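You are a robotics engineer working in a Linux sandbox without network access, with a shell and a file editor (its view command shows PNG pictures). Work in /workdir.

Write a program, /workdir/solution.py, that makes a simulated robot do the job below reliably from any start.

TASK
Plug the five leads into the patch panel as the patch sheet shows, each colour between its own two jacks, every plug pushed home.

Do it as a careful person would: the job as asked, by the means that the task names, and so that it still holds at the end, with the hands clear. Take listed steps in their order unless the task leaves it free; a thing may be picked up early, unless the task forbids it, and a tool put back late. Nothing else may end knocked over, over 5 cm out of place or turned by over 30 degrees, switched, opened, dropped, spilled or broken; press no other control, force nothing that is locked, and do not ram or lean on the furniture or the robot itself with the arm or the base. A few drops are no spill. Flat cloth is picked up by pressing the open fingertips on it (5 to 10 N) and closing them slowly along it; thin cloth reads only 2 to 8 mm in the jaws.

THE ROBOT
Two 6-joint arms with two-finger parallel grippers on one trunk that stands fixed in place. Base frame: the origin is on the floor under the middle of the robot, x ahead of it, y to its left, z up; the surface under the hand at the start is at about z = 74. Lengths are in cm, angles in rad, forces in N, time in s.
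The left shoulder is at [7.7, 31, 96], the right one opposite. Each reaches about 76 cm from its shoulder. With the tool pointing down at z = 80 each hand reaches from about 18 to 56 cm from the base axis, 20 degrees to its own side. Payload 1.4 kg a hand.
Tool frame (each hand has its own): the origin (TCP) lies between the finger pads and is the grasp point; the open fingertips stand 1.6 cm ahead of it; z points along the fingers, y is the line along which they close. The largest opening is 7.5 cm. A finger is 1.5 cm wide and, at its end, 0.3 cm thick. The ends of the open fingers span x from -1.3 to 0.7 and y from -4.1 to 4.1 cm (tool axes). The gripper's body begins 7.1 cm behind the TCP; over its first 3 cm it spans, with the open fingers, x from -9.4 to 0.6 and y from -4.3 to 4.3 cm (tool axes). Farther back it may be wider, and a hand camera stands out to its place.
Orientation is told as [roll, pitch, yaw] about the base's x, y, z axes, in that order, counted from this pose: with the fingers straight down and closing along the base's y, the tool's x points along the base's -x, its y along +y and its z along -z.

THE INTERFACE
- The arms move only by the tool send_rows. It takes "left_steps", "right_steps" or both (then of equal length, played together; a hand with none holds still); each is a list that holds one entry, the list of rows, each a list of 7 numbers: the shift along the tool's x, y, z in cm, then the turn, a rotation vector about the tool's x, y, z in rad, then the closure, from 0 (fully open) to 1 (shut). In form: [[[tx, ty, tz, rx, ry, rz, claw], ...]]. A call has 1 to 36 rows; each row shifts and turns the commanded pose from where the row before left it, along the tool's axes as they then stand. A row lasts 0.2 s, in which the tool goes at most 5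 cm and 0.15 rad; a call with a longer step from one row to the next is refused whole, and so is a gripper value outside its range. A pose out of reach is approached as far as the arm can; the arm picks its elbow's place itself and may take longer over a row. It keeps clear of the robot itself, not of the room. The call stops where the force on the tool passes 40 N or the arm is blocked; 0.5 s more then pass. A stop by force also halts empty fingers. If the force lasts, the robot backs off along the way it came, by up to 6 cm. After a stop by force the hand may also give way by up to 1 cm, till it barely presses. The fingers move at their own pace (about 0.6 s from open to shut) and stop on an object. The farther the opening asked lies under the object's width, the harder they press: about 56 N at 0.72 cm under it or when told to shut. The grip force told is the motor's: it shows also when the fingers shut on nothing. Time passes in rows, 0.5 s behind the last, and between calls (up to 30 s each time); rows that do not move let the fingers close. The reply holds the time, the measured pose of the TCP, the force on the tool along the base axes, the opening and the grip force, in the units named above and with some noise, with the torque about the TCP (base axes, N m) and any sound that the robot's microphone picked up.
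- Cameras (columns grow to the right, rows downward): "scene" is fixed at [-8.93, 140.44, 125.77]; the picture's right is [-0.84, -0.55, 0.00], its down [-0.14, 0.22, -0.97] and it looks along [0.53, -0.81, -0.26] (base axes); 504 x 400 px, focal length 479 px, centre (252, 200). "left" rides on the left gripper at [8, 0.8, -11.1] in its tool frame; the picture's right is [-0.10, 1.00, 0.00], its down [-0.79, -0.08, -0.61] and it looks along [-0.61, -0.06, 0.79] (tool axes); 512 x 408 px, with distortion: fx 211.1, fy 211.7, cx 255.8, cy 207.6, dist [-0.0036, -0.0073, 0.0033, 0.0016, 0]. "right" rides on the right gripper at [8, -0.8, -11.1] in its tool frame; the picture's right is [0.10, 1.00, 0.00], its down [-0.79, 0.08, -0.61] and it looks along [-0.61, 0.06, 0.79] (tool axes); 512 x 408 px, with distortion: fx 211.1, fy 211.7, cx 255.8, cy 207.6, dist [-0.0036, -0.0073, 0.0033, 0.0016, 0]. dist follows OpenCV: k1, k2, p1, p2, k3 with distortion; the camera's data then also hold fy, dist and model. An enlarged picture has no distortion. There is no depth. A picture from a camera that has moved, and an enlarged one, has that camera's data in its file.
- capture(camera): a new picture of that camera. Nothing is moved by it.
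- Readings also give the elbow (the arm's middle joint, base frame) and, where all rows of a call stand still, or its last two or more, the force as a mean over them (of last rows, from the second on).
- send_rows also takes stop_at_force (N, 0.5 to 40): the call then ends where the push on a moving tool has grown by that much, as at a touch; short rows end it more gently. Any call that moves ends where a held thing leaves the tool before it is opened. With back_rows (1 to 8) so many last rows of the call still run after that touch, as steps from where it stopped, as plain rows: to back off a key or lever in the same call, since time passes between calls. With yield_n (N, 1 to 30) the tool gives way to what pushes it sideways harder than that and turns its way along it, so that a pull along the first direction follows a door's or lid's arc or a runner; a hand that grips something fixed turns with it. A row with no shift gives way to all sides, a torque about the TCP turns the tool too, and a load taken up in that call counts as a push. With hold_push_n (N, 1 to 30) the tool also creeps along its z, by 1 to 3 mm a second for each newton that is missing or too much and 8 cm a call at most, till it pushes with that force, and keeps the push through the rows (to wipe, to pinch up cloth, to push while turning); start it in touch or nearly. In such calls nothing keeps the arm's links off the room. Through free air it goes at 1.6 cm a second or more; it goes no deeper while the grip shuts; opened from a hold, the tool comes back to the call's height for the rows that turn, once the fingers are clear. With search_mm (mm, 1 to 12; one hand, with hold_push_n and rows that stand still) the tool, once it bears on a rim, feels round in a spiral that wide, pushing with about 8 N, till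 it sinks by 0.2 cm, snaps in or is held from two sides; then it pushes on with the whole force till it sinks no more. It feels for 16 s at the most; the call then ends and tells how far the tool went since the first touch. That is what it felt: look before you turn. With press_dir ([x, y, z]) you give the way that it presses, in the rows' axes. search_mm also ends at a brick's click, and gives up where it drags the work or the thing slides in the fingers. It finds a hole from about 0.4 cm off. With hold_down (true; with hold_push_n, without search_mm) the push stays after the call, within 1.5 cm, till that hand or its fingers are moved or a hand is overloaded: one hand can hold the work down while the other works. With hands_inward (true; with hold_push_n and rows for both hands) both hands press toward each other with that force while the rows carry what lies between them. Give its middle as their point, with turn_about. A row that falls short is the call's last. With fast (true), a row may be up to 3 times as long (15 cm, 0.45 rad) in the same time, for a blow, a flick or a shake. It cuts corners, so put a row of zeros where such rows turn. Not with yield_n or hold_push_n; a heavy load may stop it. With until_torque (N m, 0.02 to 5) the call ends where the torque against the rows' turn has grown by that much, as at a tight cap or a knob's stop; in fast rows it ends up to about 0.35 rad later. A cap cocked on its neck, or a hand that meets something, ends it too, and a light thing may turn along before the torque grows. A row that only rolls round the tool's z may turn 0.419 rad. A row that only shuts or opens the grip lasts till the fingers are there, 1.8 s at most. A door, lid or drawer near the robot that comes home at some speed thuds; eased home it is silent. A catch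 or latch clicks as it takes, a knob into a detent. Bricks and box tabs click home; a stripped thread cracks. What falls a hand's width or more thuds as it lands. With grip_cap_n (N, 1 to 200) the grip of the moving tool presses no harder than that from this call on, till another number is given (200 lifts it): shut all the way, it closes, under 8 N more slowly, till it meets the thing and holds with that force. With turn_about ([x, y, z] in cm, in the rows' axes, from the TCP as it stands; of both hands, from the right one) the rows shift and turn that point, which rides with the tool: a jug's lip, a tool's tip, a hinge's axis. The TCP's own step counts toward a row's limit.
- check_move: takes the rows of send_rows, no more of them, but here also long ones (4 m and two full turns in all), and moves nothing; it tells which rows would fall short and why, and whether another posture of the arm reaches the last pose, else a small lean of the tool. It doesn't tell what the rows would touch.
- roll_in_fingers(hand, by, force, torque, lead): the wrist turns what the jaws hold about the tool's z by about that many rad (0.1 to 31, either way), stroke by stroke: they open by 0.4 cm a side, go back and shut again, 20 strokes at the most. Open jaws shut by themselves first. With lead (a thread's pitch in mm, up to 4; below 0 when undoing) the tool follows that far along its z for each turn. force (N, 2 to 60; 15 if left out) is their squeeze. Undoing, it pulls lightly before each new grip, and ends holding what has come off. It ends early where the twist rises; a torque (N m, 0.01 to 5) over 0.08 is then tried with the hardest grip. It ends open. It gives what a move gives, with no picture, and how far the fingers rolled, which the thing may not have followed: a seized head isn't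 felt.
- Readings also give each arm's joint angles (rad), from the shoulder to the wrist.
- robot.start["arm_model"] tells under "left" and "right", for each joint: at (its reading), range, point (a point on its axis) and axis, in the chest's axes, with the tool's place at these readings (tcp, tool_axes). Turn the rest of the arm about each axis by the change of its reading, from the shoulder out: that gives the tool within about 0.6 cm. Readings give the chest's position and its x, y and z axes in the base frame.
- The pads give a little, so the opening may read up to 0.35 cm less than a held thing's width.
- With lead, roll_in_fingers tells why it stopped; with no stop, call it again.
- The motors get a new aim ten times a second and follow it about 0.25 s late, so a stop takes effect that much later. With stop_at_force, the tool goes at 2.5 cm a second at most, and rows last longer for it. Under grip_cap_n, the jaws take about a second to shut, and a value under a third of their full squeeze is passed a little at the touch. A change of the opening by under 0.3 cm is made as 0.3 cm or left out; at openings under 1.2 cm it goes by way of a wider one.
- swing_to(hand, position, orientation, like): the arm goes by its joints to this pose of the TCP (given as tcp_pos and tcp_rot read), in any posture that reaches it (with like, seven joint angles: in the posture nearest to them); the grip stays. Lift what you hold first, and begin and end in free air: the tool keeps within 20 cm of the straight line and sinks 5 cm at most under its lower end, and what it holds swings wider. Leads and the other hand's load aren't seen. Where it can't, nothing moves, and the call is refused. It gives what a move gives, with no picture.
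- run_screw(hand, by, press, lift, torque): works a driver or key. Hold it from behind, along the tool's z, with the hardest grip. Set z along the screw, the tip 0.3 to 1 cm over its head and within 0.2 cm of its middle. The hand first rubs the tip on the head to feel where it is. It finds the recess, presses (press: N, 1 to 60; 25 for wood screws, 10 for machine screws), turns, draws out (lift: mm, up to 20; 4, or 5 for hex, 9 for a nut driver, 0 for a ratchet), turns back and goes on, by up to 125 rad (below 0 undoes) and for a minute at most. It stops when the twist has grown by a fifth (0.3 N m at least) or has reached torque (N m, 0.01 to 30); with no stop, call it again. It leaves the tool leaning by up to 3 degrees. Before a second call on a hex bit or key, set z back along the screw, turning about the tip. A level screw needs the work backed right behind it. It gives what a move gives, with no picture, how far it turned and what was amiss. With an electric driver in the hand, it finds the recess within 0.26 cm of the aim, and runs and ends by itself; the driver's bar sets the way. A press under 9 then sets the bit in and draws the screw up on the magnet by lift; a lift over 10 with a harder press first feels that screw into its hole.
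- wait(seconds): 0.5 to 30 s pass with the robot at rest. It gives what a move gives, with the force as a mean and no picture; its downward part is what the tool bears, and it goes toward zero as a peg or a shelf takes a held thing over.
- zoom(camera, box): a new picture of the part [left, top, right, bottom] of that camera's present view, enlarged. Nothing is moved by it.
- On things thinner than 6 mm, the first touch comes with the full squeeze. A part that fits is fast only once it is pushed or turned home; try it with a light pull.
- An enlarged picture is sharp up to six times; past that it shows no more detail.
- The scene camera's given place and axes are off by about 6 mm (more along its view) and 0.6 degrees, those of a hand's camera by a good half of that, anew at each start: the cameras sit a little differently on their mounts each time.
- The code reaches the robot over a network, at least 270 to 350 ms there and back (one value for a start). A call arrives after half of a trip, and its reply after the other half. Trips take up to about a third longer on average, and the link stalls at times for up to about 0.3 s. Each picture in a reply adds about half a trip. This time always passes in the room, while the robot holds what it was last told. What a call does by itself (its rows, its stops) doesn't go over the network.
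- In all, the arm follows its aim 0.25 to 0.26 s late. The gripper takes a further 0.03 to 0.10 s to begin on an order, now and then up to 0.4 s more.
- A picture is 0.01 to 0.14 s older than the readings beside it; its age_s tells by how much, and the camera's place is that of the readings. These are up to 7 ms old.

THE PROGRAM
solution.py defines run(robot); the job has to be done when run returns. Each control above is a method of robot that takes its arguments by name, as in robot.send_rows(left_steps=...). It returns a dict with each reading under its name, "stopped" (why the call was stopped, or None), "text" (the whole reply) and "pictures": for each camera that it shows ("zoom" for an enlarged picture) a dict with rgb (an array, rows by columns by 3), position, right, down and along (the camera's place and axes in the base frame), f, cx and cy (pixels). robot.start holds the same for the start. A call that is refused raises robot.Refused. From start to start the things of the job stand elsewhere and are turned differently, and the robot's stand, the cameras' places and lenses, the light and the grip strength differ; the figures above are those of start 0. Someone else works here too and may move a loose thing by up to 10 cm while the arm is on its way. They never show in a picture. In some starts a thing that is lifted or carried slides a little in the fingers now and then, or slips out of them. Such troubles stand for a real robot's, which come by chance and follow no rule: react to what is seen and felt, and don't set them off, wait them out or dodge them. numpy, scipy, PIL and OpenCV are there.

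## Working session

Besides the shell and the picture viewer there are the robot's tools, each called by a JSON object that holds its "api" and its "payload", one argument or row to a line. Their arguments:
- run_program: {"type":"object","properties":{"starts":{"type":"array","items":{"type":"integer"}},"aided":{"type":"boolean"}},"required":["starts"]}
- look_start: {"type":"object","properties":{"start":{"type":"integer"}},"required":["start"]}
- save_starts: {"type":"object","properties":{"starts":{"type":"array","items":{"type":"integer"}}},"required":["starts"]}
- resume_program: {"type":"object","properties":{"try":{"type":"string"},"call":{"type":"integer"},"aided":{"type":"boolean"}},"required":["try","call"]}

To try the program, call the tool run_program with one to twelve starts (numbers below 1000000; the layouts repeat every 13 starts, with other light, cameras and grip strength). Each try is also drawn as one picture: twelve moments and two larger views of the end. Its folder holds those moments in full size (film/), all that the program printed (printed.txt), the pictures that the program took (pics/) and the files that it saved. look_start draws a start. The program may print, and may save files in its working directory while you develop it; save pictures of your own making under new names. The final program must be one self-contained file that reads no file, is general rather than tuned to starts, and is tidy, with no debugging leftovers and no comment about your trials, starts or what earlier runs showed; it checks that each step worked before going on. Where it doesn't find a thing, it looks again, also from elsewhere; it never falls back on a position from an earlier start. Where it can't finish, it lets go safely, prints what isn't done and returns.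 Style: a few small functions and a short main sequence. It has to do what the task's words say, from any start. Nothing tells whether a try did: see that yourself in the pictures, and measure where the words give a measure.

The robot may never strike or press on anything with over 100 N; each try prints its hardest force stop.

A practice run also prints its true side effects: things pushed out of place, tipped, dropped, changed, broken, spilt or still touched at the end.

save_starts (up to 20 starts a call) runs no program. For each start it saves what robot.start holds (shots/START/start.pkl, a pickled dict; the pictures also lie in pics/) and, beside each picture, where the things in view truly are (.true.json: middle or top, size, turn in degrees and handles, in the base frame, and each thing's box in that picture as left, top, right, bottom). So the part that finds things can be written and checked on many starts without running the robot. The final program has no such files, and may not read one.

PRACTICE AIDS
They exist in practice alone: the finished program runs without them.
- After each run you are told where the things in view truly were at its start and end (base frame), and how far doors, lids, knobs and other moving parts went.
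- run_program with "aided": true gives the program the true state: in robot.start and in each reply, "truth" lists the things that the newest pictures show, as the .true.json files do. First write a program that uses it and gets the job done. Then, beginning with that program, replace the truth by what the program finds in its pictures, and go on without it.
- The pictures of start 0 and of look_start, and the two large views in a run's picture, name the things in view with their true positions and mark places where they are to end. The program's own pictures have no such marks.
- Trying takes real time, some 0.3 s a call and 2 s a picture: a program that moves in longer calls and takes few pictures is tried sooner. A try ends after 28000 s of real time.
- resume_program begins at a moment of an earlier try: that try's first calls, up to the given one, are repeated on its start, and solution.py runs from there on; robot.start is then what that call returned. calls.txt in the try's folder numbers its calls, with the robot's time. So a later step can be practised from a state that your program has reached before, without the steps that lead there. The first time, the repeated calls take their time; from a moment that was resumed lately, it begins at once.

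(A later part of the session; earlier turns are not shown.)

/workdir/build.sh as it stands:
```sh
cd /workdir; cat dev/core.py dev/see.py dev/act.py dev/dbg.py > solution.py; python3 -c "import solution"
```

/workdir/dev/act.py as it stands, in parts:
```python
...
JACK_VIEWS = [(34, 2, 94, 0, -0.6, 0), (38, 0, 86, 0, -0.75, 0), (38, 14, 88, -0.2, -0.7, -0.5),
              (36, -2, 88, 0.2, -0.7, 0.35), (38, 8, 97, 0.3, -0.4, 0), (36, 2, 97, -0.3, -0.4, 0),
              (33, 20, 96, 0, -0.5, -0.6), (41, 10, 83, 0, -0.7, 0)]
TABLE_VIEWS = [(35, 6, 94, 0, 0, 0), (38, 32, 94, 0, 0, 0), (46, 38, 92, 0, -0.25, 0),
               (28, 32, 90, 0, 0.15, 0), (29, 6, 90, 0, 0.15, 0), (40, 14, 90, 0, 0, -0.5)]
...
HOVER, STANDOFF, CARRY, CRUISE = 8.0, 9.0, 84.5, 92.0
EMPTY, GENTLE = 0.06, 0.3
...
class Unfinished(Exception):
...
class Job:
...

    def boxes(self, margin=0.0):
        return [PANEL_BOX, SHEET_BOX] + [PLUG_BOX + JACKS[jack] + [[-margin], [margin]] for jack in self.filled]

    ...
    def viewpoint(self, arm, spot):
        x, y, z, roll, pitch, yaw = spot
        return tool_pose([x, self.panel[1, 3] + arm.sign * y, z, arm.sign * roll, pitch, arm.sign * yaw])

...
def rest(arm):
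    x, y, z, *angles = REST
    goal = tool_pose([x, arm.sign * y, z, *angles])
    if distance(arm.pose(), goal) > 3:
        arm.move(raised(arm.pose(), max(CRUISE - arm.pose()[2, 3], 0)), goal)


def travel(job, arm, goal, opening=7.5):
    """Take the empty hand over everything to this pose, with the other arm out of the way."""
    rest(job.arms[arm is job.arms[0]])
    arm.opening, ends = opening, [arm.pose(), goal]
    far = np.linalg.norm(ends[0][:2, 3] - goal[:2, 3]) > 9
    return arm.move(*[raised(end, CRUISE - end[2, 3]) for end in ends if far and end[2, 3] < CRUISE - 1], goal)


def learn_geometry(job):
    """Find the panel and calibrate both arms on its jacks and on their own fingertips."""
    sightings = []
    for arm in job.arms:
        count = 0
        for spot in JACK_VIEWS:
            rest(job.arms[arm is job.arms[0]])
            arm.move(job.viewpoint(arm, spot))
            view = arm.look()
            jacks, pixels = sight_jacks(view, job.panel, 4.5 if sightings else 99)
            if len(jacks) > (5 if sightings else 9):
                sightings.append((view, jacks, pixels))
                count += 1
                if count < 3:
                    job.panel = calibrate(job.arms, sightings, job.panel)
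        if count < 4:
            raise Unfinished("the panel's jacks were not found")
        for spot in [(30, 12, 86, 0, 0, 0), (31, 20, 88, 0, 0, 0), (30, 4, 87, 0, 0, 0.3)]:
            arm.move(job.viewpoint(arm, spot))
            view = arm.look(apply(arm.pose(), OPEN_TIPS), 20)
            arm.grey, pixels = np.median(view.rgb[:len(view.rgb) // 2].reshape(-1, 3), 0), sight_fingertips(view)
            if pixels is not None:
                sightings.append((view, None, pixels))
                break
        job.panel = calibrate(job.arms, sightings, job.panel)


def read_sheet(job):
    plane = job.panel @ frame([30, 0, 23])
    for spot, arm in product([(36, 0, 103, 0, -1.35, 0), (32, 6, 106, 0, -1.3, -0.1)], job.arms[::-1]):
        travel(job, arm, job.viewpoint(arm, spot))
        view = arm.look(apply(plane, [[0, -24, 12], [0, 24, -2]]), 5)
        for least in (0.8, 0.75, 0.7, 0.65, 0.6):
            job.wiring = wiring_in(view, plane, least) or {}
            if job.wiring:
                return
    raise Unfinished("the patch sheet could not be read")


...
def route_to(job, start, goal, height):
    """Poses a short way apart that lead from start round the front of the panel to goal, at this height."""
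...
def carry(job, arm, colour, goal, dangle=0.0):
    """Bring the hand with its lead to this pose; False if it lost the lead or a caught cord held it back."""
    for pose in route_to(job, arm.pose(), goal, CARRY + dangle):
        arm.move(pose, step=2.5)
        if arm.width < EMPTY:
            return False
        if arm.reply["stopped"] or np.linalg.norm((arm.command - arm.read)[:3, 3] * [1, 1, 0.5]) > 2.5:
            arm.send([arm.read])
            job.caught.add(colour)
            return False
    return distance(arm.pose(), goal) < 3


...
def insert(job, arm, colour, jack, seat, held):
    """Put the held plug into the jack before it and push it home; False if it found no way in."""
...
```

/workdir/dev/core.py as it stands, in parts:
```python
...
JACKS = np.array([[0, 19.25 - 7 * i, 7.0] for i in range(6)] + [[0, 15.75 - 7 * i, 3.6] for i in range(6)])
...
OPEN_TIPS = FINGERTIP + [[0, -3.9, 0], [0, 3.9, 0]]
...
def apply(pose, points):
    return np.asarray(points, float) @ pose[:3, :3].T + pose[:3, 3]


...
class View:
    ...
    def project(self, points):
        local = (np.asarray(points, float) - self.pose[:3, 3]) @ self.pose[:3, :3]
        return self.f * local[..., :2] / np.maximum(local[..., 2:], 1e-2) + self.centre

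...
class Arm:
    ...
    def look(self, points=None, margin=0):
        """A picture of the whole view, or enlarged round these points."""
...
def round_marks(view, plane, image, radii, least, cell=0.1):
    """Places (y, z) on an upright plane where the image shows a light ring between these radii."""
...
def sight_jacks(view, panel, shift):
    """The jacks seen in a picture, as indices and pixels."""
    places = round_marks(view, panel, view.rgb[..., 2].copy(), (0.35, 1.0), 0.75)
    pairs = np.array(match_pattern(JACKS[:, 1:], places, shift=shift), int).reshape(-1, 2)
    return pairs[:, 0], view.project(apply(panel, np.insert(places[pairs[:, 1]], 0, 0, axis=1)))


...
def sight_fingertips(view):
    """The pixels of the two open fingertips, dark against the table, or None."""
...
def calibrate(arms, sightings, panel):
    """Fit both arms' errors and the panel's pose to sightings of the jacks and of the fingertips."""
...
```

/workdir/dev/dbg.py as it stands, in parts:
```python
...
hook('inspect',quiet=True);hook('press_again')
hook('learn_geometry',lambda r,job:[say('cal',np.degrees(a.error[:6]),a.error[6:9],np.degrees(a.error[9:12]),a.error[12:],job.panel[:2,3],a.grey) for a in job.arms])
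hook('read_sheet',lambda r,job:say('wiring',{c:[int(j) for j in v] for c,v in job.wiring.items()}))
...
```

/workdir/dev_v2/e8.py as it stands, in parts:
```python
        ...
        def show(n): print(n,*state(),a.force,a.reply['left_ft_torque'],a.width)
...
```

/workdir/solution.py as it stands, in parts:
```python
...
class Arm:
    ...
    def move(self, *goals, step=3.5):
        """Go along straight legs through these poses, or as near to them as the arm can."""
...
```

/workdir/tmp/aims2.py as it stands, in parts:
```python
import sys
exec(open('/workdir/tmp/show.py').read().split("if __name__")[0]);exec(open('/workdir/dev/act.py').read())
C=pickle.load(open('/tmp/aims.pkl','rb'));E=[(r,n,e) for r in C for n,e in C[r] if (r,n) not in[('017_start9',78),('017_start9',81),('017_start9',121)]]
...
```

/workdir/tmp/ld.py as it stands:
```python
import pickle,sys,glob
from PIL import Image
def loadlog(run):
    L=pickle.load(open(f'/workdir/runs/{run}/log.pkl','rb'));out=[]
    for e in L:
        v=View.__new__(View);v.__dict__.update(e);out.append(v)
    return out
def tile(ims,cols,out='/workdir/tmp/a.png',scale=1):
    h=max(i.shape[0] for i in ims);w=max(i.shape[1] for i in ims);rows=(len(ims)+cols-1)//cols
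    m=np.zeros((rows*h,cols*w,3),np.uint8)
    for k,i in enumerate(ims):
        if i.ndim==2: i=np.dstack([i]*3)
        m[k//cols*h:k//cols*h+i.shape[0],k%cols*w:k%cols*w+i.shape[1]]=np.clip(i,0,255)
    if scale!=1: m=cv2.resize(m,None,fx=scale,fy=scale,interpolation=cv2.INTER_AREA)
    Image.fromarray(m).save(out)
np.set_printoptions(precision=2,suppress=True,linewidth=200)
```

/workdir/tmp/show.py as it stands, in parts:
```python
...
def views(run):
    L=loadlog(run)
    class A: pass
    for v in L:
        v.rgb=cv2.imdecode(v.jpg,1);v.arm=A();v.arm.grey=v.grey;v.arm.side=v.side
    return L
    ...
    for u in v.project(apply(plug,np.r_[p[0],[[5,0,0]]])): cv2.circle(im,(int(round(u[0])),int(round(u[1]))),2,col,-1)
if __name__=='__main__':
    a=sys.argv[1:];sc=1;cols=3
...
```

```bash
cd /workdir && python3 - <<'EOF'
p='/workdir/dev/act.py';s=open(p).read()
s=s.replace('''    for pose in route_to(job, arm.pose(), goal, CARRY + dangle):
        arm.move(pose, step=2.5)
        if arm.width < EMPTY:''','''    width = arm.width
    for pose in route_to(job, arm.pose(), goal, CARRY + dangle):
        arm.move(pose, step=2.5)
        if arm.width < width / 3:''')
open(p,'w').write(s)
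EOF
cat tmp/snap.py; sh build.sh; python3 -c "import ast;ast.parse(open('solution.py').read())"; rm -rf dev_v3; mkdir dev_v3; cp dev/{core,see,act,dbg}.py dev_v3/
```

```text
import sys,re,glob
for run in sys.argv[1:]:
  for f in sorted(glob.glob('/workdir/runs/%s*/trace.txt'%run)):
    out=[];last=None;side='';ent=0;ex=''
    for l in open(f):
        m=re.search(r'take (left|right) (\w+)',l)
        if m: side=m[1][0]+m[2][0].upper();ent=0;ex+='x' if '-> None' in l else ''
        if 'laid' in l: ex+='L'
        if 'stopped' in l: ex+='!'
        m=re.search(r'push \((\d+)',l)
        if m: last=m[1];ent+=1
        if 'enter' in l: e=ent;ex+='' if 'True' in l else 'e'
        if 'snapped' in l: ok='True' in l
        m=re.search(r'gap (\d+) (\S+)',l)
        if m: out.append((int(m[1]),'%s%s:%s%s%s%s'%(side,m[1],last,'' if ok else 'NO',('/e%d'%e if e>1 else ''),('/'+ex if ex else ''))));ex=''
    print(f.split('/')[-2],' '.join(t for _,t in sorted(out)),ex)
```

{"api": "run_program", "payload": {
  "starts": [13,14,17,19,21,22,24,25]
}}

```text
start 13: the program ran to its end; ended at 955 s after 528 calls; force stops 0; side effects: none; picture: runs/023_start13/film.png
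truly, at the start (base frame, cm): red patch lead middle [27.8, -30.3, 74.3]; red jack plug middle [42.0, -28.0, 74.7], turned -90.0 degrees; red jack plug middle [42.0, -32.8, 74.7], turned -90.0 degrees; yellow patch lead middle [42.5, -43.4, 74.3]; yellow jack plug middle [56.8, -44.6, 74.7], turned -104.0 degrees; yellow jack plug middle [55.7, -49.2, 74.7], turned -104.0 degrees; green patch lead middle [35.9, 40.5, 74.3]; green jack plug middle [49.7, 44.6, 74.7], turned -83.0 degrees; green jack plug middle [50.3, 39.9, 74.7], turned -83.0 degrees; blue patch lead middle [41.4, 30.6, 74.3]; blue jack plug middle [55.6, 32.9, 74.7], turned -90.0 degrees; white patch lead middle [30.4, -13.6, 74.3]; white jack plug middle [24.4, -0.5, 74.7], turned 15.0 degrees; white jack plug middle [29.0, 0.7, 74.7], turned 15.0 degrees
truly, at the end (base frame, cm): red patch lead middle [34.1, 5.5, 77.3]; red jack plug middle [47.0, 0.7, 77.8], turned -90.0 degrees; red jack plug middle [47.1, 11.2, 81.2], turned -90.0 degrees; yellow patch lead middle [33.9, 12.6, 78.5]; yellow jack plug middle [47.1, 7.7, 77.8], turned -90.0 degrees; yellow jack plug middle [47.1, 18.2, 81.2], turned -90.0 degrees; green patch lead middle [35.2, 5.7, 77.2]; green jack plug middle [47.1, -2.8, 81.2], turned -90.0 degrees; green jack plug middle [47.1, 14.7, 77.8], turned -90.0 degrees; blue patch lead middle [34.5, -11.1, 77.7]; blue jack plug middle [47.1, -13.3, 77.8], turned -90.0 degrees; blue jack plug middle [47.1, -16.8, 81.2], turned 90.0 degrees; white patch lead middle [34.8, -3.6, 76.5]; white jack plug middle [47.1, -6.3, 77.8], turned -90.0 degrees; white jack plug middle [47.0, 4.2, 81.2], turned -90.0 degrees
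home 10

start 14: the program ran to its end; ended at 1041 s after 590 calls; force stops 0; side effects: none; picture: runs/023_start14/film.png
truly, at the start (base frame, cm): red patch lead middle [46.8, -37.1, 74.4]; red jack plug middle [60.1, -31.6, 74.7], turned -78.0 degrees; red jack plug middle [61.1, -36.3, 74.7], turned -78.0 degrees; yellow patch lead middle [35.9, -41.8, 74.3]; yellow jack plug middle [48.7, -35.1, 74.7], turned -72.0 degrees; yellow jack plug middle [50.2, -39.7, 74.7], turned -72.0 degrees; green patch lead middle [38.3, 57.9, 73.8]; green jack plug middle [51.3, 51.6, 74.7], turned -127.0 degrees; green jack plug middle [48.4, 47.7, 74.7], turned -127.0 degrees; blue patch lead middle [29.1, 25.4, 74.3]; blue jack plug middle [40.7, 32.0, 74.7], turned -55.0 degrees; blue jack plug middle [43.5, 28.0, 74.7], turned -55.0 degrees; white patch lead middle [39.6, 10.4, 74.3]; white jack plug middle [29.7, 20.9, 74.7], turned 34.0 degrees; white jack plug middle [33.7, 23.5, 74.7], turned 34.0 degrees
truly, at the end (base frame, cm): red patch lead middle [34.3, 11.0, 76.8]; red jack plug middle [47.1, 5.7, 77.8], turned -90.0 degrees; red jack plug middle [47.1, 16.2, 81.2], turned -90.0 degrees; yellow patch lead middle [34.1, 17.9, 77.4]; yellow jack plug middle [47.1, 12.7, 77.8], turned -90.0 degrees; yellow jack plug middle [47.1, 23.2, 81.2], turned -90.0 degrees; green patch lead middle [35.0, 10.7, 78.0]; green jack plug middle [47.1, 2.2, 81.2], turned -91.0 degrees; green jack plug middle [47.1, 19.7, 77.8], turned -90.0 degrees; blue patch lead middle [33.8, -9.8, 76.9]; blue jack plug middle [47.1, -11.8, 81.2], turned -90.0 degrees; blue jack plug middle [47.1, -8.3, 77.8], turned -90.0 degrees; white patch lead middle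 [34.7, 4.8, 76.7]; white jack plug middle [47.1, 9.2, 81.2], turned 90.0 degrees; white jack plug middle [47.1, -1.3, 77.8], turned 89.0 degrees
home 10

start 17: the program ran to its end; ended at 945 s after 530 calls; force stops 1, the hardest at 43 N; side effects: none; picture: runs/023_start17/film.png
truly, at the start (base frame, cm): red patch lead middle [39.2, -22.8, 74.3]; red jack plug middle [53.3, -25.2, 74.7], turned -109.0 degrees; red jack plug middle [51.8, -29.7, 74.7], turned -109.0 degrees; yellow patch lead middle [35.1, -47.4, 74.3]; yellow jack plug middle [46.7, -38.9, 74.7], turned -63.0 degrees; yellow jack plug middle [48.9, -43.1, 74.7], turned -63.0 degrees; green patch lead middle [28.1, 37.6, 74.3]; green jack plug middle [39.4, 46.3, 74.7], turned -60.0 degrees; green jack plug middle [41.6, 42.7, 74.7], turned -64.0 degrees; blue patch lead middle [40.1, 35.8, 74.3]; blue jack plug middle [53.9, 39.6, 74.7], turned -85.0 degrees; blue jack plug middle [54.6, 34.9, 74.7], turned -84.0 degrees; white patch lead middle [32.5, 5.6, 74.3]; white jack plug middle [23.9, 17.1, 74.7], turned 27.0 degrees; white jack plug middle [28.1, 19.3, 74.7], turned 27.0 degrees
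truly, at the end (base frame, cm): red patch lead middle [36.5, 13.4, 76.2]; red jack plug middle [47.1, 16.2, 81.2], turned -90.0 degrees; red jack plug middle [47.1, 5.7, 77.8], turned -90.0 degrees; yellow patch lead middle [34.3, 18.2, 77.2]; yellow jack plug middle [47.1, 12.7, 77.8], turned -90.0 degrees; yellow jack plug middle [47.1, 23.2, 81.2], turned -90.0 degrees; green patch lead middle [35.3, 10.5, 77.1]; green jack plug middle [47.1, 2.2, 81.2], turned -90.0 degrees; green jack plug middle [47.1, 19.7, 77.8], turned -90.0 degrees; blue patch lead middle [34.3, -7.9, 76.5]; blue jack plug middle [47.1, -11.8, 81.2], turned -90.0 degrees; blue jack plug middle [47.1, -8.3, 77.8], turned -90.0 degrees; white patch lead middle [42.9, -0.1, 76.1]; white jack plug middle [47.1, 9.2, 81.2], turned -90.0 degrees; white jack plug middle [47.1, -1.3, 77.8], turned -91.0 degrees
home 10

start 19: the program ran to its end; ended at 1128 s after 609 calls; force stops 0; side effects: none; picture: runs/023_start19/film.png
truly, at the start (base frame, cm): red patch lead middle [30.9, -23.9, 74.5]; red jack plug middle [41.3, -13.8, 74.7], turned 136.0 degrees; red jack plug middle [43.1, -18.1, 74.8], turned 108.0 degrees; yellow patch lead middle [29.5, -40.7, 74.3]; yellow jack plug middle [41.5, -32.7, 74.7], turned -66.0 degrees; yellow jack plug middle [43.4, -37.1, 74.7], turned -66.0 degrees; green patch lead middle [37.4, 48.9, 74.3]; green jack plug middle [48.8, 57.7, 74.7], turned -62.0 degrees; green jack plug middle [51.0, 53.5, 74.7], turned -62.0 degrees; blue patch lead middle [29.0, 38.9, 74.3]; blue jack plug middle [42.7, 34.4, 74.7], turned -118.0 degrees; blue jack plug middle [40.4, 30.1, 74.7], turned -118.0 degrees; white patch lead middle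 [30.1, -6.2, 74.5]; white jack plug middle [24.4, 6.8, 74.7], turned -155.0 degrees; white jack plug middle [29.2, 7.5, 74.8], turned 179.0 degrees
truly, at the end (base frame, cm): red patch lead middle [34.3, 16.1, 77.5]; red jack plug middle [47.1, 10.7, 77.8], turned 90.0 degrees; red jack plug middle [47.1, 21.2, 81.2], turned -90.0 degrees; yellow patch lead middle [33.9, 22.1, 79.2]; yellow jack plug middle [47.1, 17.7, 77.8], turned -90.0 degrees; yellow jack plug middle [47.1, 28.2, 81.2], turned -90.0 degrees; green patch lead middle [35.1, 15.9, 77.3]; green jack plug middle [47.1, 7.2, 81.2], turned -90.0 degrees; green jack plug middle [47.0, 24.7, 77.8], turned -90.0 degrees; blue patch lead middle [33.5, -5.3, 76.9]; blue jack plug middle [47.1, -6.8, 81.2], turned -90.0 degrees; blue jack plug middle [47.1, -3.3, 77.8], turned -90.0 degrees; white patch lead middle [34.6, 10.4, 76.8]; white jack plug middle [47.1, 14.2, 81.2], turned 90.0 degrees; white jack plug middle [47.1, 3.7, 77.8], turned 90.0 degrees
home 10

start 21: the program ran to its end; ended at 1283 s after 679 calls; force stops 0; side effects: none; picture: runs/023_start21/film.png
truly, at the start (base frame, cm): red patch lead middle [27.1, -9.7, 74.4]; red jack plug middle [39.9, -16.2, 74.7], turned -126.0 degrees; red jack plug middle [36.8, -20.3, 74.7], turned -126.0 degrees; yellow patch lead middle [43.2, -37.4, 74.3]; yellow jack plug middle [57.2, -40.7, 74.7], turned -113.0 degrees; yellow jack plug middle [55.3, -45.2, 74.7], turned -113.0 degrees; green patch lead middle [48.6, 41.3, 74.3]; green jack plug middle [58.4, 51.9, 74.7], turned -55.0 degrees; green jack plug middle [61.3, 48.1, 74.7], turned -53.0 degrees; blue patch lead middle [39.8, 41.3, 74.6];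 blue jack plug middle [53.7, 38.3, 74.7], turned -111.0 degrees; blue jack plug middle [52.7, 34.6, 74.7], turned -113.0 degrees; white patch lead middle [31.7, 0.2, 74.7]; white jack plug middle [37.3, 13.0, 74.7], turned 162.0 degrees; white jack plug middle [39.4, 11.8, 74.9], turned 139.0 degrees
truly, at the end (base frame, cm): red patch lead middle [34.9, 11.0, 77.1]; red jack plug middle [47.1, 5.7, 77.8], turned -90.0 degrees; red jack plug middle [47.1, 16.2, 81.2], turned -90.0 degrees; yellow patch lead middle [36.9, 12.8, 77.8]; yellow jack plug middle [47.1, 23.2, 81.2], turned -89.0 degrees; yellow jack plug middle [47.1, 12.7, 77.8], turned -91.0 degrees; green patch lead middle [35.3, 11.3, 77.1]; green jack plug middle [47.1, 2.2, 81.2], turned -90.0 degrees; green jack plug middle [47.1, 19.7, 77.8], turned -90.0 degrees; blue patch lead middle [34.5, -10.7, 78.2]; blue jack plug middle [47.1, -11.8, 81.2], turned -90.0 degrees; blue jack plug middle [47.1, -8.3, 77.8], turned -90.0 degrees; white patch lead middle [35.5, 8.2, 77.0]; white jack plug middle [47.1, 9.2, 81.2], turned 90.0 degrees; white jack plug middle [47.1, -1.3, 77.8], turned 90.0 degrees
home 10

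start 22: the program ran to its end; ended at 1068 s after 601 calls; force stops 0; side effects: none; picture: runs/023_start22/film.png
truly, at the start (base frame, cm): red patch lead middle [43.9, -22.7, 74.3]; red jack plug middle [58.0, -25.7, 74.7], turned -112.0 degrees; red jack plug middle [56.2, -30.2, 74.7], turned -112.0 degrees; yellow patch lead middle [30.3, -36.7, 74.3]; yellow jack plug middle [44.6, -37.7, 74.7], turned -103.0 degrees; yellow jack plug middle [43.5, -42.3, 74.7], turned -103.0 degrees; green patch lead middle [29.1, 46.5, 74.3]; green jack plug middle [43.5, 46.2, 74.7], turned -100.0 degrees; green jack plug middle [42.7, 41.5, 74.7], turned -100.0 degrees; blue patch lead middle [28.1, 33.9, 74.3]; blue jack plug middle [42.5, 34.5, 74.7], turned -98.0 degrees; blue jack plug middle [41.9, 29.7, 74.7], turned -98.0 degrees; white patch lead middle [30.4, 10.4, 74.3]; white jack plug middle [24.5, 23.5, 74.7], turned 15.0 degrees; white jack plug middle [29.1, 24.8, 74.7], turned 15.0 degrees
truly, at the end (base frame, cm): red patch lead middle [34.8, 10.5, 76.8]; red jack plug middle [47.1, 16.2, 81.2], turned 90.0 degrees; red jack plug middle [47.0, 5.7, 77.8], turned -90.0 degrees; yellow patch lead middle [34.1, 17.9, 77.7]; yellow jack plug middle [47.1, 12.7, 77.8], turned -90.0 degrees; yellow jack plug middle [47.1, 23.2, 81.2], turned -90.0 degrees; green patch lead middle [35.4, 10.8, 77.0]; green jack plug middle [47.1, 2.2, 81.2], turned -90.0 degrees; green jack plug middle [47.1, 19.7, 77.8], turned -90.0 degrees; blue patch lead middle [37.9, -4.0, 76.5]; blue jack plug middle [47.1, -11.8, 81.2], turned -90.0 degrees; blue jack plug middle [47.1, -8.3, 77.8], turned -90.0 degrees; white patch lead middle [41.0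, 1.4, 76.7]; white jack plug middle [47.1, 9.2, 81.2], turned -90.0 degrees; white jack plug middle [47.1, -1.3, 77.8], turned -90.0 degrees
home 10

start 24: the program ran to its end; ended at 2980 s after 1571 calls; force stops 1, the hardest at 50 N; side effects: none; picture: runs/023_start24/film.png
truly, at the start (base frame, cm): red patch lead middle [42.6, -28.3, 74.3]; red jack plug middle [56.9, -26.3, 74.7], turned -91.0 degrees; red jack plug middle [56.8, -31.1, 74.7], turned -91.0 degrees; yellow patch lead middle [42.3, -47.7, 74.3]; yellow jack plug middle [55.2, -41.5, 74.7], turned -73.0 degrees; yellow jack plug middle [56.6, -46.1, 74.7], turned -73.0 degrees; green patch lead middle [34.4, 53.6, 74.3]; green jack plug middle [48.7, 52.1, 74.7], turned -105.0 degrees; green jack plug middle [47.5, 47.5, 74.7], turned -105.0 degrees; blue patch lead middle [27.7, 36.3, 74.3]; blue jack plug middle [42.0, 37.9, 74.7], turned -93.0 degrees; blue jack plug middle [41.7, 33.1, 74.7], turned -93.0 degrees; white patch lead middle [26.4, 9.4, 74.3]; white jack plug middle [28.9, 23.6, 74.7], turned -19.0 degrees; white jack plug middle [33.4, 22.0, 74.7], turned -19.0 degrees
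truly, at the end (base frame, cm): red patch lead middle [40.5, -4.6, 76.9]; red jack plug middle [47.1, -1.3, 77.8], turned 90.0 degrees; red jack plug middle [47.0, 4.6, 74.7], turned -10.0 degrees; yellow patch lead middle [37.4, 5.1, 75.8]; yellow jack plug middle [47.1, 5.7, 77.8], turned -90.0 degrees; yellow jack plug middle [47.1, 12.7, 77.8], turned -90.0 degrees; green patch lead middle [35.8, 9.5, 77.4]; green jack plug middle [47.1, 2.2, 81.2], turned -90.0 degrees; green jack plug middle [47.1, 19.7, 77.8], turned -89.0 degrees; blue patch lead middle [37.5, -13.4, 77.8]; blue jack plug middle [47.1, -11.8, 81.2], turned -90.0 degrees; blue jack plug middle [47.1, -8.3, 77.8], turned -90.0 degrees; white patch lead middle [33.9, -3.3, 77.5]; white jack plug middle [34.3, -22.8, 74.7], turned 32.0 degrees; white jack plug middle [47.1, 9.2, 81.2], turned -90.0 degrees
Not done: the red lead is not plugged in at both ends.
Not done: the yellow lead is not plugged in at both ends.
Not done: the green lead is not plugged in at both ends.
Not done: the blue lead is not plugged in at both ends.
Not done: the white lead is not plugged in at both ends.
home 4

start 25: the program ran to its end; ended at 990 s after 554 calls; force stops 0; side effects: none; picture: runs/023_start25/film.png
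truly, at the start (base frame, cm): red patch lead middle [27.2, -24.4, 74.3]; red jack plug middle [37.9, -14.8, 74.7], turned -57.0 degrees; red jack plug middle [40.5, -18.9, 74.7], turned -57.0 degrees; yellow patch lead middle [43.2, -30.9, 74.3]; yellow jack plug middle [57.2, -34.3, 74.7], turned -94.0 degrees; green patch lead middle [32.4, 42.5, 74.3]; green jack plug middle [46.2, 46.5, 74.7], turned -83.0 degrees; green jack plug middle [46.7, 41.7, 74.7], turned -83.0 degrees; blue patch lead middle [45.4, 39.5, 74.3]; blue jack plug middle [59.7, 42.6, 74.7], turned -106.0 degrees; blue jack plug middle [58.3, 38.0, 74.7], turned -106.0 degrees; white patch lead middle [42.2, 11.1, 74.3]; white jack plug middle [33.4, 22.4, 74.7], turned 30.0 degrees; white jack plug middle [37.5, 24.8, 74.7], turned 30.0 degrees
truly, at the end (base frame, cm): red patch lead middle [34.9, 13.2, 76.8]; red jack plug middle [47.1, 5.7, 77.8], turned -90.0 degrees; red jack plug middle [47.0, 16.2, 81.2], turned -90.0 degrees; yellow patch lead middle [34.3, 16.9, 77.1]; yellow jack plug middle [47.1, 12.7, 77.8], turned -90.0 degrees; yellow jack plug middle [47.1, 23.2, 81.2], turned -90.0 degrees; green patch lead middle [35.0, 10.8, 77.7]; green jack plug middle [47.1, 2.2, 81.2], turned -90.0 degrees; green jack plug middle [47.1, 19.7, 77.8], turned -90.0 degrees; blue patch lead middle [36.9, -16.5, 77.4]; blue jack plug middle [47.1, -11.8, 81.2], turned -90.0 degrees; blue jack plug middle [47.1, -8.3, 77.8], turned -90.0 degrees; white patch lead middle [39.3, 2.2, 76.0]; white jack plug middle [47.1, 9.2, 81.2], turned -90.0 degrees; white jack plug middle [47.1, -1.3, 77.8], turned -90.0 degrees
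home 10
```

```bash
cd /workdir; sed -i "s/        if 'laid' in l: ex+='L'/        if 'laid' in l: ex+='L'\n        if 'fit cord' in l and not ex.endswith('T'): ex+='T'\n        if 'carry False' in l: ex+='c'/" tmp/snap.py; python3 tmp/snap.py 023; head -3 runs/023_start24/trace.txt | cut -c1-200; grep "connect\|   take \|laid\|enter\|snapped\|gap \|stopped\|carry\|ring #" runs/023_start24/trace.txt | cut -c1-130 | head -42
```

```text
023_start13 lY0:14/e2 rR1:18/e2 rW2:10/e2 lG3:14 rB5:18/e2 lG6:14/e2 rY7:14/e2 rR8:14/e2 rW9:18/e2 lB10:14 
023_start14 lY0:14 lR1:18/TL rW2:14/e3/L lG3:14 lB5:18/e2 lG6:10/e2 rY7:14 rR8:14/e2 rW9:14/e2 lB10:14 
023_start17 lY0:14 lR1:14/e2 rW2:14 lG3:14 lB5:18 lG6:14/e2 rY7:14 rR8:14 rW9:21/e4/! lB10:14 
023_start19 lY0:14 lR1:14 lW2:18/e2/TL rW2:32NO lG3:14/e2 lB5:18/e2 lG6:14/e2 lY7:14/L rR8:18 rW9:14 lB10:14 
023_start21 rY0:18/e4 lR1:14 rW2:14/Tx lG3:18 lB5:14 lG6:18/e2/eeeL lY7:14/e2/cLTL lR8:21/e2 lW9:18/e2 lB10:14 
023_start22 lY0:14/e2 lR1:14/TL rW2:18 lG3:18 lB5:14 lG6:18/e2 rY7:14 rR8:10/e2 lW9:21 lW9:4NO/! lB10:18 
023_start24 lW2:18/e2/x lG3:14/e2 lB5:18/xxxTLTLxx lG6:21/e2 lY7:14/Tx rY7:10/e2 rY7:32NO/e2/x!! rR8:14/e2/TLx lB10:14/xxxTLxxxTxTx eeeLxeeeLxeeeLxTxTxTxTc!cLxxx
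023_start25 lY0:10/e2 lR1:10/e2 rW2:14 lG3:18/e2 lB5:14 lG6:18/e2 rY7:18/e7/e rR8:14 rW9:18 lB10:18/e2 
   58 cal [0.17 0.56 0.7  2.5  0.02 0.54] [ 0.27  0.58 -0.08] [ 0.58  0.21 -0.02] [ 0.86 -3.02  0.24] [47.12  0.74] [193. 184. 175.]
   58 cal [-0.06  0.38 -0.41  6.05 -0.15 -0.12] [-0.16  0.07 -0.18] [0.   0.02 0.29] [ 1.4   3.7  -0.38] [47.12  0.74] [214. 210. 200.]
   75 wiring {'red': [1, 8], 'yellow': [0, 7], 'green': [3, 6], 'blue': [5, 10], 'white': [9, 2]}
  119 > connect (, white)
  155    take right white <27.4 19.1 74.8 y71 r-1> pitch,yaw [-0.7  0. ] -> None 2.51
  204    take left white <32.0 17.8 74.8 y70 r-4> pitch,yaw [-0.7  0. ] -> [-0.06  0.    0.07] 1.34
  213    carry True T[35.01  6.04 81.9   0.   -0.7  -0.  ] 1.34 dev 0.4 0.4 0.3 0.4 0.2
  217      ring #76 [ 0.    0.18 -0.03] q0.56
  234    enter True
  258    snapped True
  259    gap 2 0.15
  273 < connect None
  273 > connect (, red)
  304    take right red <43.6 -27.3 74.8 y0 r0> pitch,yaw [-0.7  0. ] -> [ 0.15  0.   -0.29] 0.11
  323    carry True T[ 28.64 -17.85  77.39  -0.    -0.7   -0.9 ] 0.09 dev 0.5 0.4 0.5 0.5 0.4 0.3 0.2 0.2 0.3 0.4 0.3 0.5
  330    laid (<36.0 -27.2 74.8 y-52 r0>, <54.6 -27.2 74.8 y0 r0>) (<36.3 -26.7 77.0 y-52 r-1>)
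  346    take left red <40.8 -19.3 74.7 y-6 r1> pitch,yaw [-0.7  0. ] -> None 4.51
  372    take right red <40.7 -19.2 74.7 y-6 r1> pitch,yaw [-0.7  0. ] -> [ 0.08 -0.    0.02] 1.3
  385    carry True T[35.13  2.54 78.45  0.   -0.7  -0.  ] 1.3 dev 0.7 0.6 0.1 0.3 0.2 0.2 0.4 0.4
  389      ring #100 [ 0.   -0.02 -0.09] q0.67
  406    enter True
  424    snapped True
  425    gap 8 0.10
  440    take left red <32.2 -14.9 74.7 y-89 r-1> pitch,yaw [-0.7  0. ] -> None 4.51
  463    take left red <31.9 -14.8 74.7 y-89 r-0> pitch,yaw [-0.55  0.  ] -> None 4.51
  486    take left red <31.8 -14.8 74.7 y-89 r-1> pitch,yaw [-0.7  0. ] -> None 4.51
  526    take left red <31.9 -9.8 74.8 y-89 r0> pitch,yaw [-0.7  0. ] -> [ 0.08 -0.    0.14] 0.22
  534    carry True T[29.93 -5.61 77.82  0.   -0.7  -1.2 ] 0.22 dev 0.3 0.4 0.4 0.6 0.4
  540    laid (<32.1 -11.2 74.8 y-69 r0>, <32.1 -14.8 74.8 y-89 r0>) (<32.5 -11.3 77.2 y-68 r0>)
  562    take left red <30.0 -10.1 74.7 y-128 r0> pitch,yaw [-0.7  0. ] -> None 4.51
  586    take left red <30.0 -10.1 74.7 y-128 r0> pitch,yaw [-0.55  0.  ] -> None 4.51
  610    take left red <30.0 -10.1 74.7 y-128 r0> pitch,yaw [-0.7  0. ] -> None 4.51
  640    take left red <32.8 -5.9 74.8 y-116 r0> pitch,yaw [-0.7  0. ] -> None 4.51
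  670    take left red <32.8 -6.0 74.8 y-116 r0> pitch,yaw [-0.55  0.  ] -> None 4.51
  670 < connect None
  670 > connect (, blue)
  694    take left blue <39.5 29.9 74.7 y-4 r-3> pitch,yaw [-0.7  0. ] -> [0.27 0.   0.13] 1.3
  711    carry True T[ 35.27 -11.46  78.56   0.    -0.7   -0.  ] 1.3 dev 0.6 0.5 0.1 0.1 0.2 0.0 0.1 0.2 0.1 0.1 0.4
  715      ring #135 [0.   0.16 0.09] q0.55
  726    enter True
  744    snapped True
  745    gap 10 -0.06
  776    take left blue <32.3 22.0 74.7 y71 r-2> pitch,yaw [-0.7  0. ] -> None 2.29
  794    take right blue <31.9 21.9 74.8 y68 r-4> pitch,yaw [-0.7  0. ] -> None 4.51
  815    take right blue <31.9 21.9 74.8 y69 r-5> pitch,yaw [-0.55  0.  ] -> None 4.51
```

```bash
cd /workdir && cat > tmp/calv.py <<'EOF'
"""usage: calv.py RUN  redo jack sightings of the logged calibration views, with the true panel"""
import sys
exec(open('/workdir/tmp/show.py').read().split("if __name__")[0])
L=[v for v in views(sys.argv[1]) if v.tag=='learn_geometry' and v.wide];ims=[]
for n,v in enumerate(L):
    places=round_marks(v,v.panel,v.rgb[...,2].copy(),(0.35,1.0),0.75)
    j,px=sight_jacks(v,v.panel,4.5 if n else 99);im=v.rgb.copy()
    for u in v.project(apply(v.panel,np.insert(places,0,0,axis=1))): cv2.circle(im,(int(u[0]),int(u[1])),9,(255,0,0),1)
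    for k,u in zip(j,px): cv2.putText(im,str(k),(int(u[0])-5,int(u[1])-10),0,.5,(0,255,0),1)
    cv2.putText(im,'%d %s %.1f'%(n,v.side,v.panel[1,3]),(3,14),0,.5,(0,255,255),1);ims.append(im)
    print(n,v.side,v.panel[:2,3],len(places),j)
tile([ims[int(i)] for i in sys.argv[2:]],3,scale=.85)
EOF
python3 tmp/calv.py 023_start24 0 1 2 8 9 10
```

```text
0 left [48.  5.] 12 [ 0  1  2  3  4  5  6  7  8  9 10 11]
1 left [46.74  2.81] 12 [ 0  1  2  3  4  5  6  7  8  9 10 11]
2 left [46.83  3.08] 11 [ 0  1  2  3  5  6  7  8  9 10 11]
3 left [46.83  3.08] 12 [ 0  1  2  3  4  5  6  7  8  9 10 11]
4 left [46.83  3.08] 12 [ 0  1  2  3  4  5  6  7  8  9 10 11]
5 left [46.83  3.08] 12 [ 0  1  2  3  4  5  6  7  8  9 10 11]
6 left [46.83  3.08] 11 [ 0  1  2  3  5  6  7  8  9 10 11]
7 left [46.83  3.08] 11 [ 0  1  3  4  5  6  7  8  9 10 11]
8 right [47.12  3.3 ] 12 [ 0  1  2  3  4  6  7  8  9 10]
9 right [47.04  2.98] 12 [ 0  1  2  3  4  6  7  8  9 10]
10 right [46.77  2.56] 12 [ 0  1  2  3  4  6  7  8  9 10]
11 right [46.77  2.56] 10 [ 0  1  2  3  4  6  7  8  9 10]
12 right [46.77  2.56] 10 [ 0  1  2  3  4  6  7  8  9 10]
13 right [46.77  2.56] 12 [ 0  1  2  3  4  6  7  8  9 10]
14 right [46.77  2.56] 11 [ 0  3  4  6  7  8  9 10]
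15 right [46.77  2.56] 10 [ 0  1  2  3  4  6  7  8  9 10]
```

View /workdir/tmp/a.png

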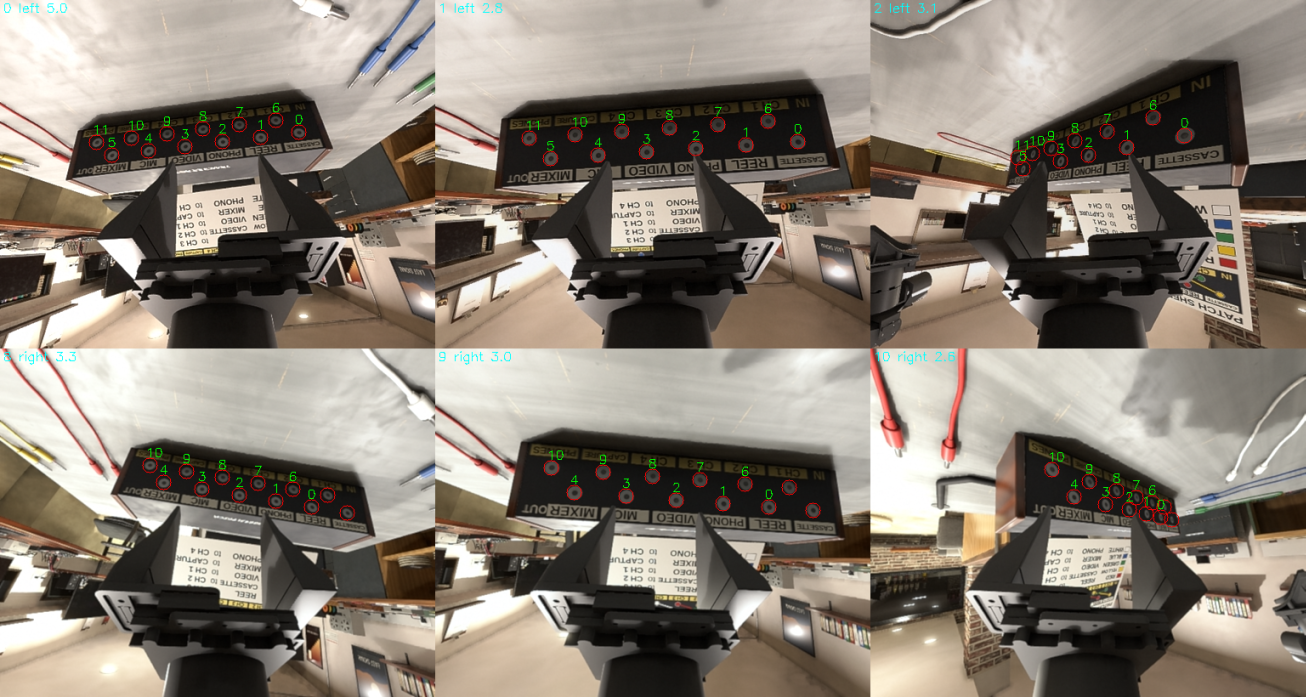

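```bash
cd /workdir && python3 - <<'EOF'
p='/workdir/dev/act.py';s=open(p).read()
a=s.index("def learn_geometry(");b=s.index("def read_sheet(")
s=s[:a]+'''def collect_jacks(job, arm, sightings):
    """Add this arm's sightings of the jacks. The pattern repeats, so the first two have to show both its ends."""
    count = 0
    for index, spot in enumerate(JACK_VIEWS * 2):
        if index >= len(JACK_VIEWS) and count >= 6:
            break
        arm.move(job.viewpoint(arm, spot))
        view = arm.look()
        jacks, pixels = sight_jacks(view, job.panel, 3 if count >= 2 else np.inf)
        if len(jacks) >= (6 if count >= 2 else len(JACKS) - 1):
            sightings.append((view, jacks, pixels))
            count += 1
            if count <= 2:
                job.panel = calibrate(job.arms, sightings, job.panel)
    if count < 4:
        raise Unfinished("the panel's jacks were not found")


def collect_fingertips(job, arm, sightings):
    """Add a sighting of this arm's fingertips over the table, whose tint also gives the camera's colour cast."""
    for spot in FINGER_VIEWS:
        arm.move(job.viewpoint(arm, spot))
        view = arm.look(apply(arm.pose(), OPEN_TIPS), 20)
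        arm.grey, pixels = np.median(view.rgb[:len(view.rgb) // 2].reshape(-1, 3), 0), sight_fingertips(view)
        if pixels is not None:
            sightings.append((view, None, pixels))
            return


def learn_geometry(job):
    """Find the panel and calibrate both arms on its jacks and on their own fingertips."""
    sightings = []
    for arm in job.arms:
        rest(job.other(arm))
        collect_jacks(job, arm, sightings)
        collect_fingertips(job, arm, sightings)
        job.panel = calibrate(job.arms, sightings, job.panel)


'''+s[b:]
s=s.replace("TABLE_VIEWS = [","FINGER_VIEWS = [(30, 12, 86, 0, 0, 0), (31, 20, 88, 0, 0, 0), (30, 4, 87, 0, 0, 0.3)]\nTABLE_VIEWS = [",1)
s=s.replace("    rest(job.arms[arm is job.arms[0]])","    rest(job.other(arm))")
s=s.replace("    def boxes(self","    def other(self, arm):\n        return self.arms[arm is self.arms[0]]\n\n    def boxes(self")
open(p,'w').write(s)
EOF
f(){ grep -B$3 -A$4 -m1 "$2" runs/023_start$1/trace.txt | grep -v "wide\|plans" | cut -c1-$5; echo; }
f 17 stopped 3 3 250; f 19 "> press_again" 3 22 150 | grep -v "push"; f 22 "> press_again" 3 14 250
```

```text
  250    enter True
  256      push (10,) True [-1.02 -0.08 -0.44] [ 1.1  0.7 -0.1] [-9.5, -0.4, -3.2] 1.33 dev 7.4
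  263      push (14,) True [-0.29 -0.2  -0.3 ] [ 1.1 -0.6 -1.1] [-19.8, -7.1, -2.1] 1.33 dev 10.0
  265    ! right push {'stopped': 'stopped in row 6 (right hand): the force on the tool passed its limit at 43 N (the readings are from after the stop); the commanded pose is now the measured one'} [44.93 -1.25 79.1   0.01 -0.51 -0.03]
  265      push (18,) False [-0.84  0.18 -0.38] [ 0.3  0.9 -0.5] [-0.2, 0.8, -3.6] 1.29 dev 0.0
  272    ! right push {'heard': 'snap'} [45.84 -1.92 79.51  0.03 -0.55 -0.06]
  272      push (21,) True [ 0.16 -0.44  0.04] [ 1.5 -1.8 -1.3] [-24.8, -4.0, -2.5] 1.33 dev 14.6


  984    snapped False
  985      seen #134 white 2.05
  985    gap 9 2.05
  985 > press_again (, 9, 2.05, 0)
  987      fit take white #135 <44.1 -1.0 77.6 y-1 r-0> q0.93 d [ 0.32  0.25 -0.  ] [ 0.    0.01 -0.  ]
  990      fit take white #136 <44.1 -1.1 77.6 y-1 r1> q0.90 d [ 0.01 -0.09 -0.  ] [-0.   -0.02 -0.  ]
  998      steps 0.35,0.18,0.06 | 0.12,0.19,0.09 | -0.05,0.19,-0.19 | 0.04,0.04,0.05 | -0.04,0.03,0.05 | 0.06,0.00,0.05
  998    take left white <43.8 -1.2 77.6 y-0 r0> pitch,yaw [-0.7  0. ] -> [ 0.09 -0.    0.02] 1.36
 1005      push (10,) True [-0.69  0.2   0.11] [ 0.5 -1.4  0.5] [-5.6, -2.2, -0.3] 1.36 dev 6.0
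 1011      push (14,) True [-0.12  0.25  0.19] [ 1.6 -0.9  0.5] [-13.0, -1.6, 1.3] 1.36 dev 9.1
 1017      push (18,) True [0.6  0.29 0.21] [ 1.4 -1.3  0.7] [-15.6, -1.2, 1.2] 1.36 dev 11.5
 1023    ! left push {'heard': 'snap'} [45.73 -0.97 78.69  0.03 -0.73 -0.01]
 1023      push (21,) True [0.89 0.32 0.27] [ 1.5 -1.8  0.8] [-17.5, -2.8, 0.5] 1.36 dev 13.3
 1025      push (-1,) True [ 0.15 -0.12  0.12] [-0.  -0.6 -0. ] [1.1, -0.6, 0.2] 1.36 dev 0.9
 1029    snapped True
 1029 < press_again True
 1030      seen #137 white -0.18
 1030    gap 9 -0.18
```

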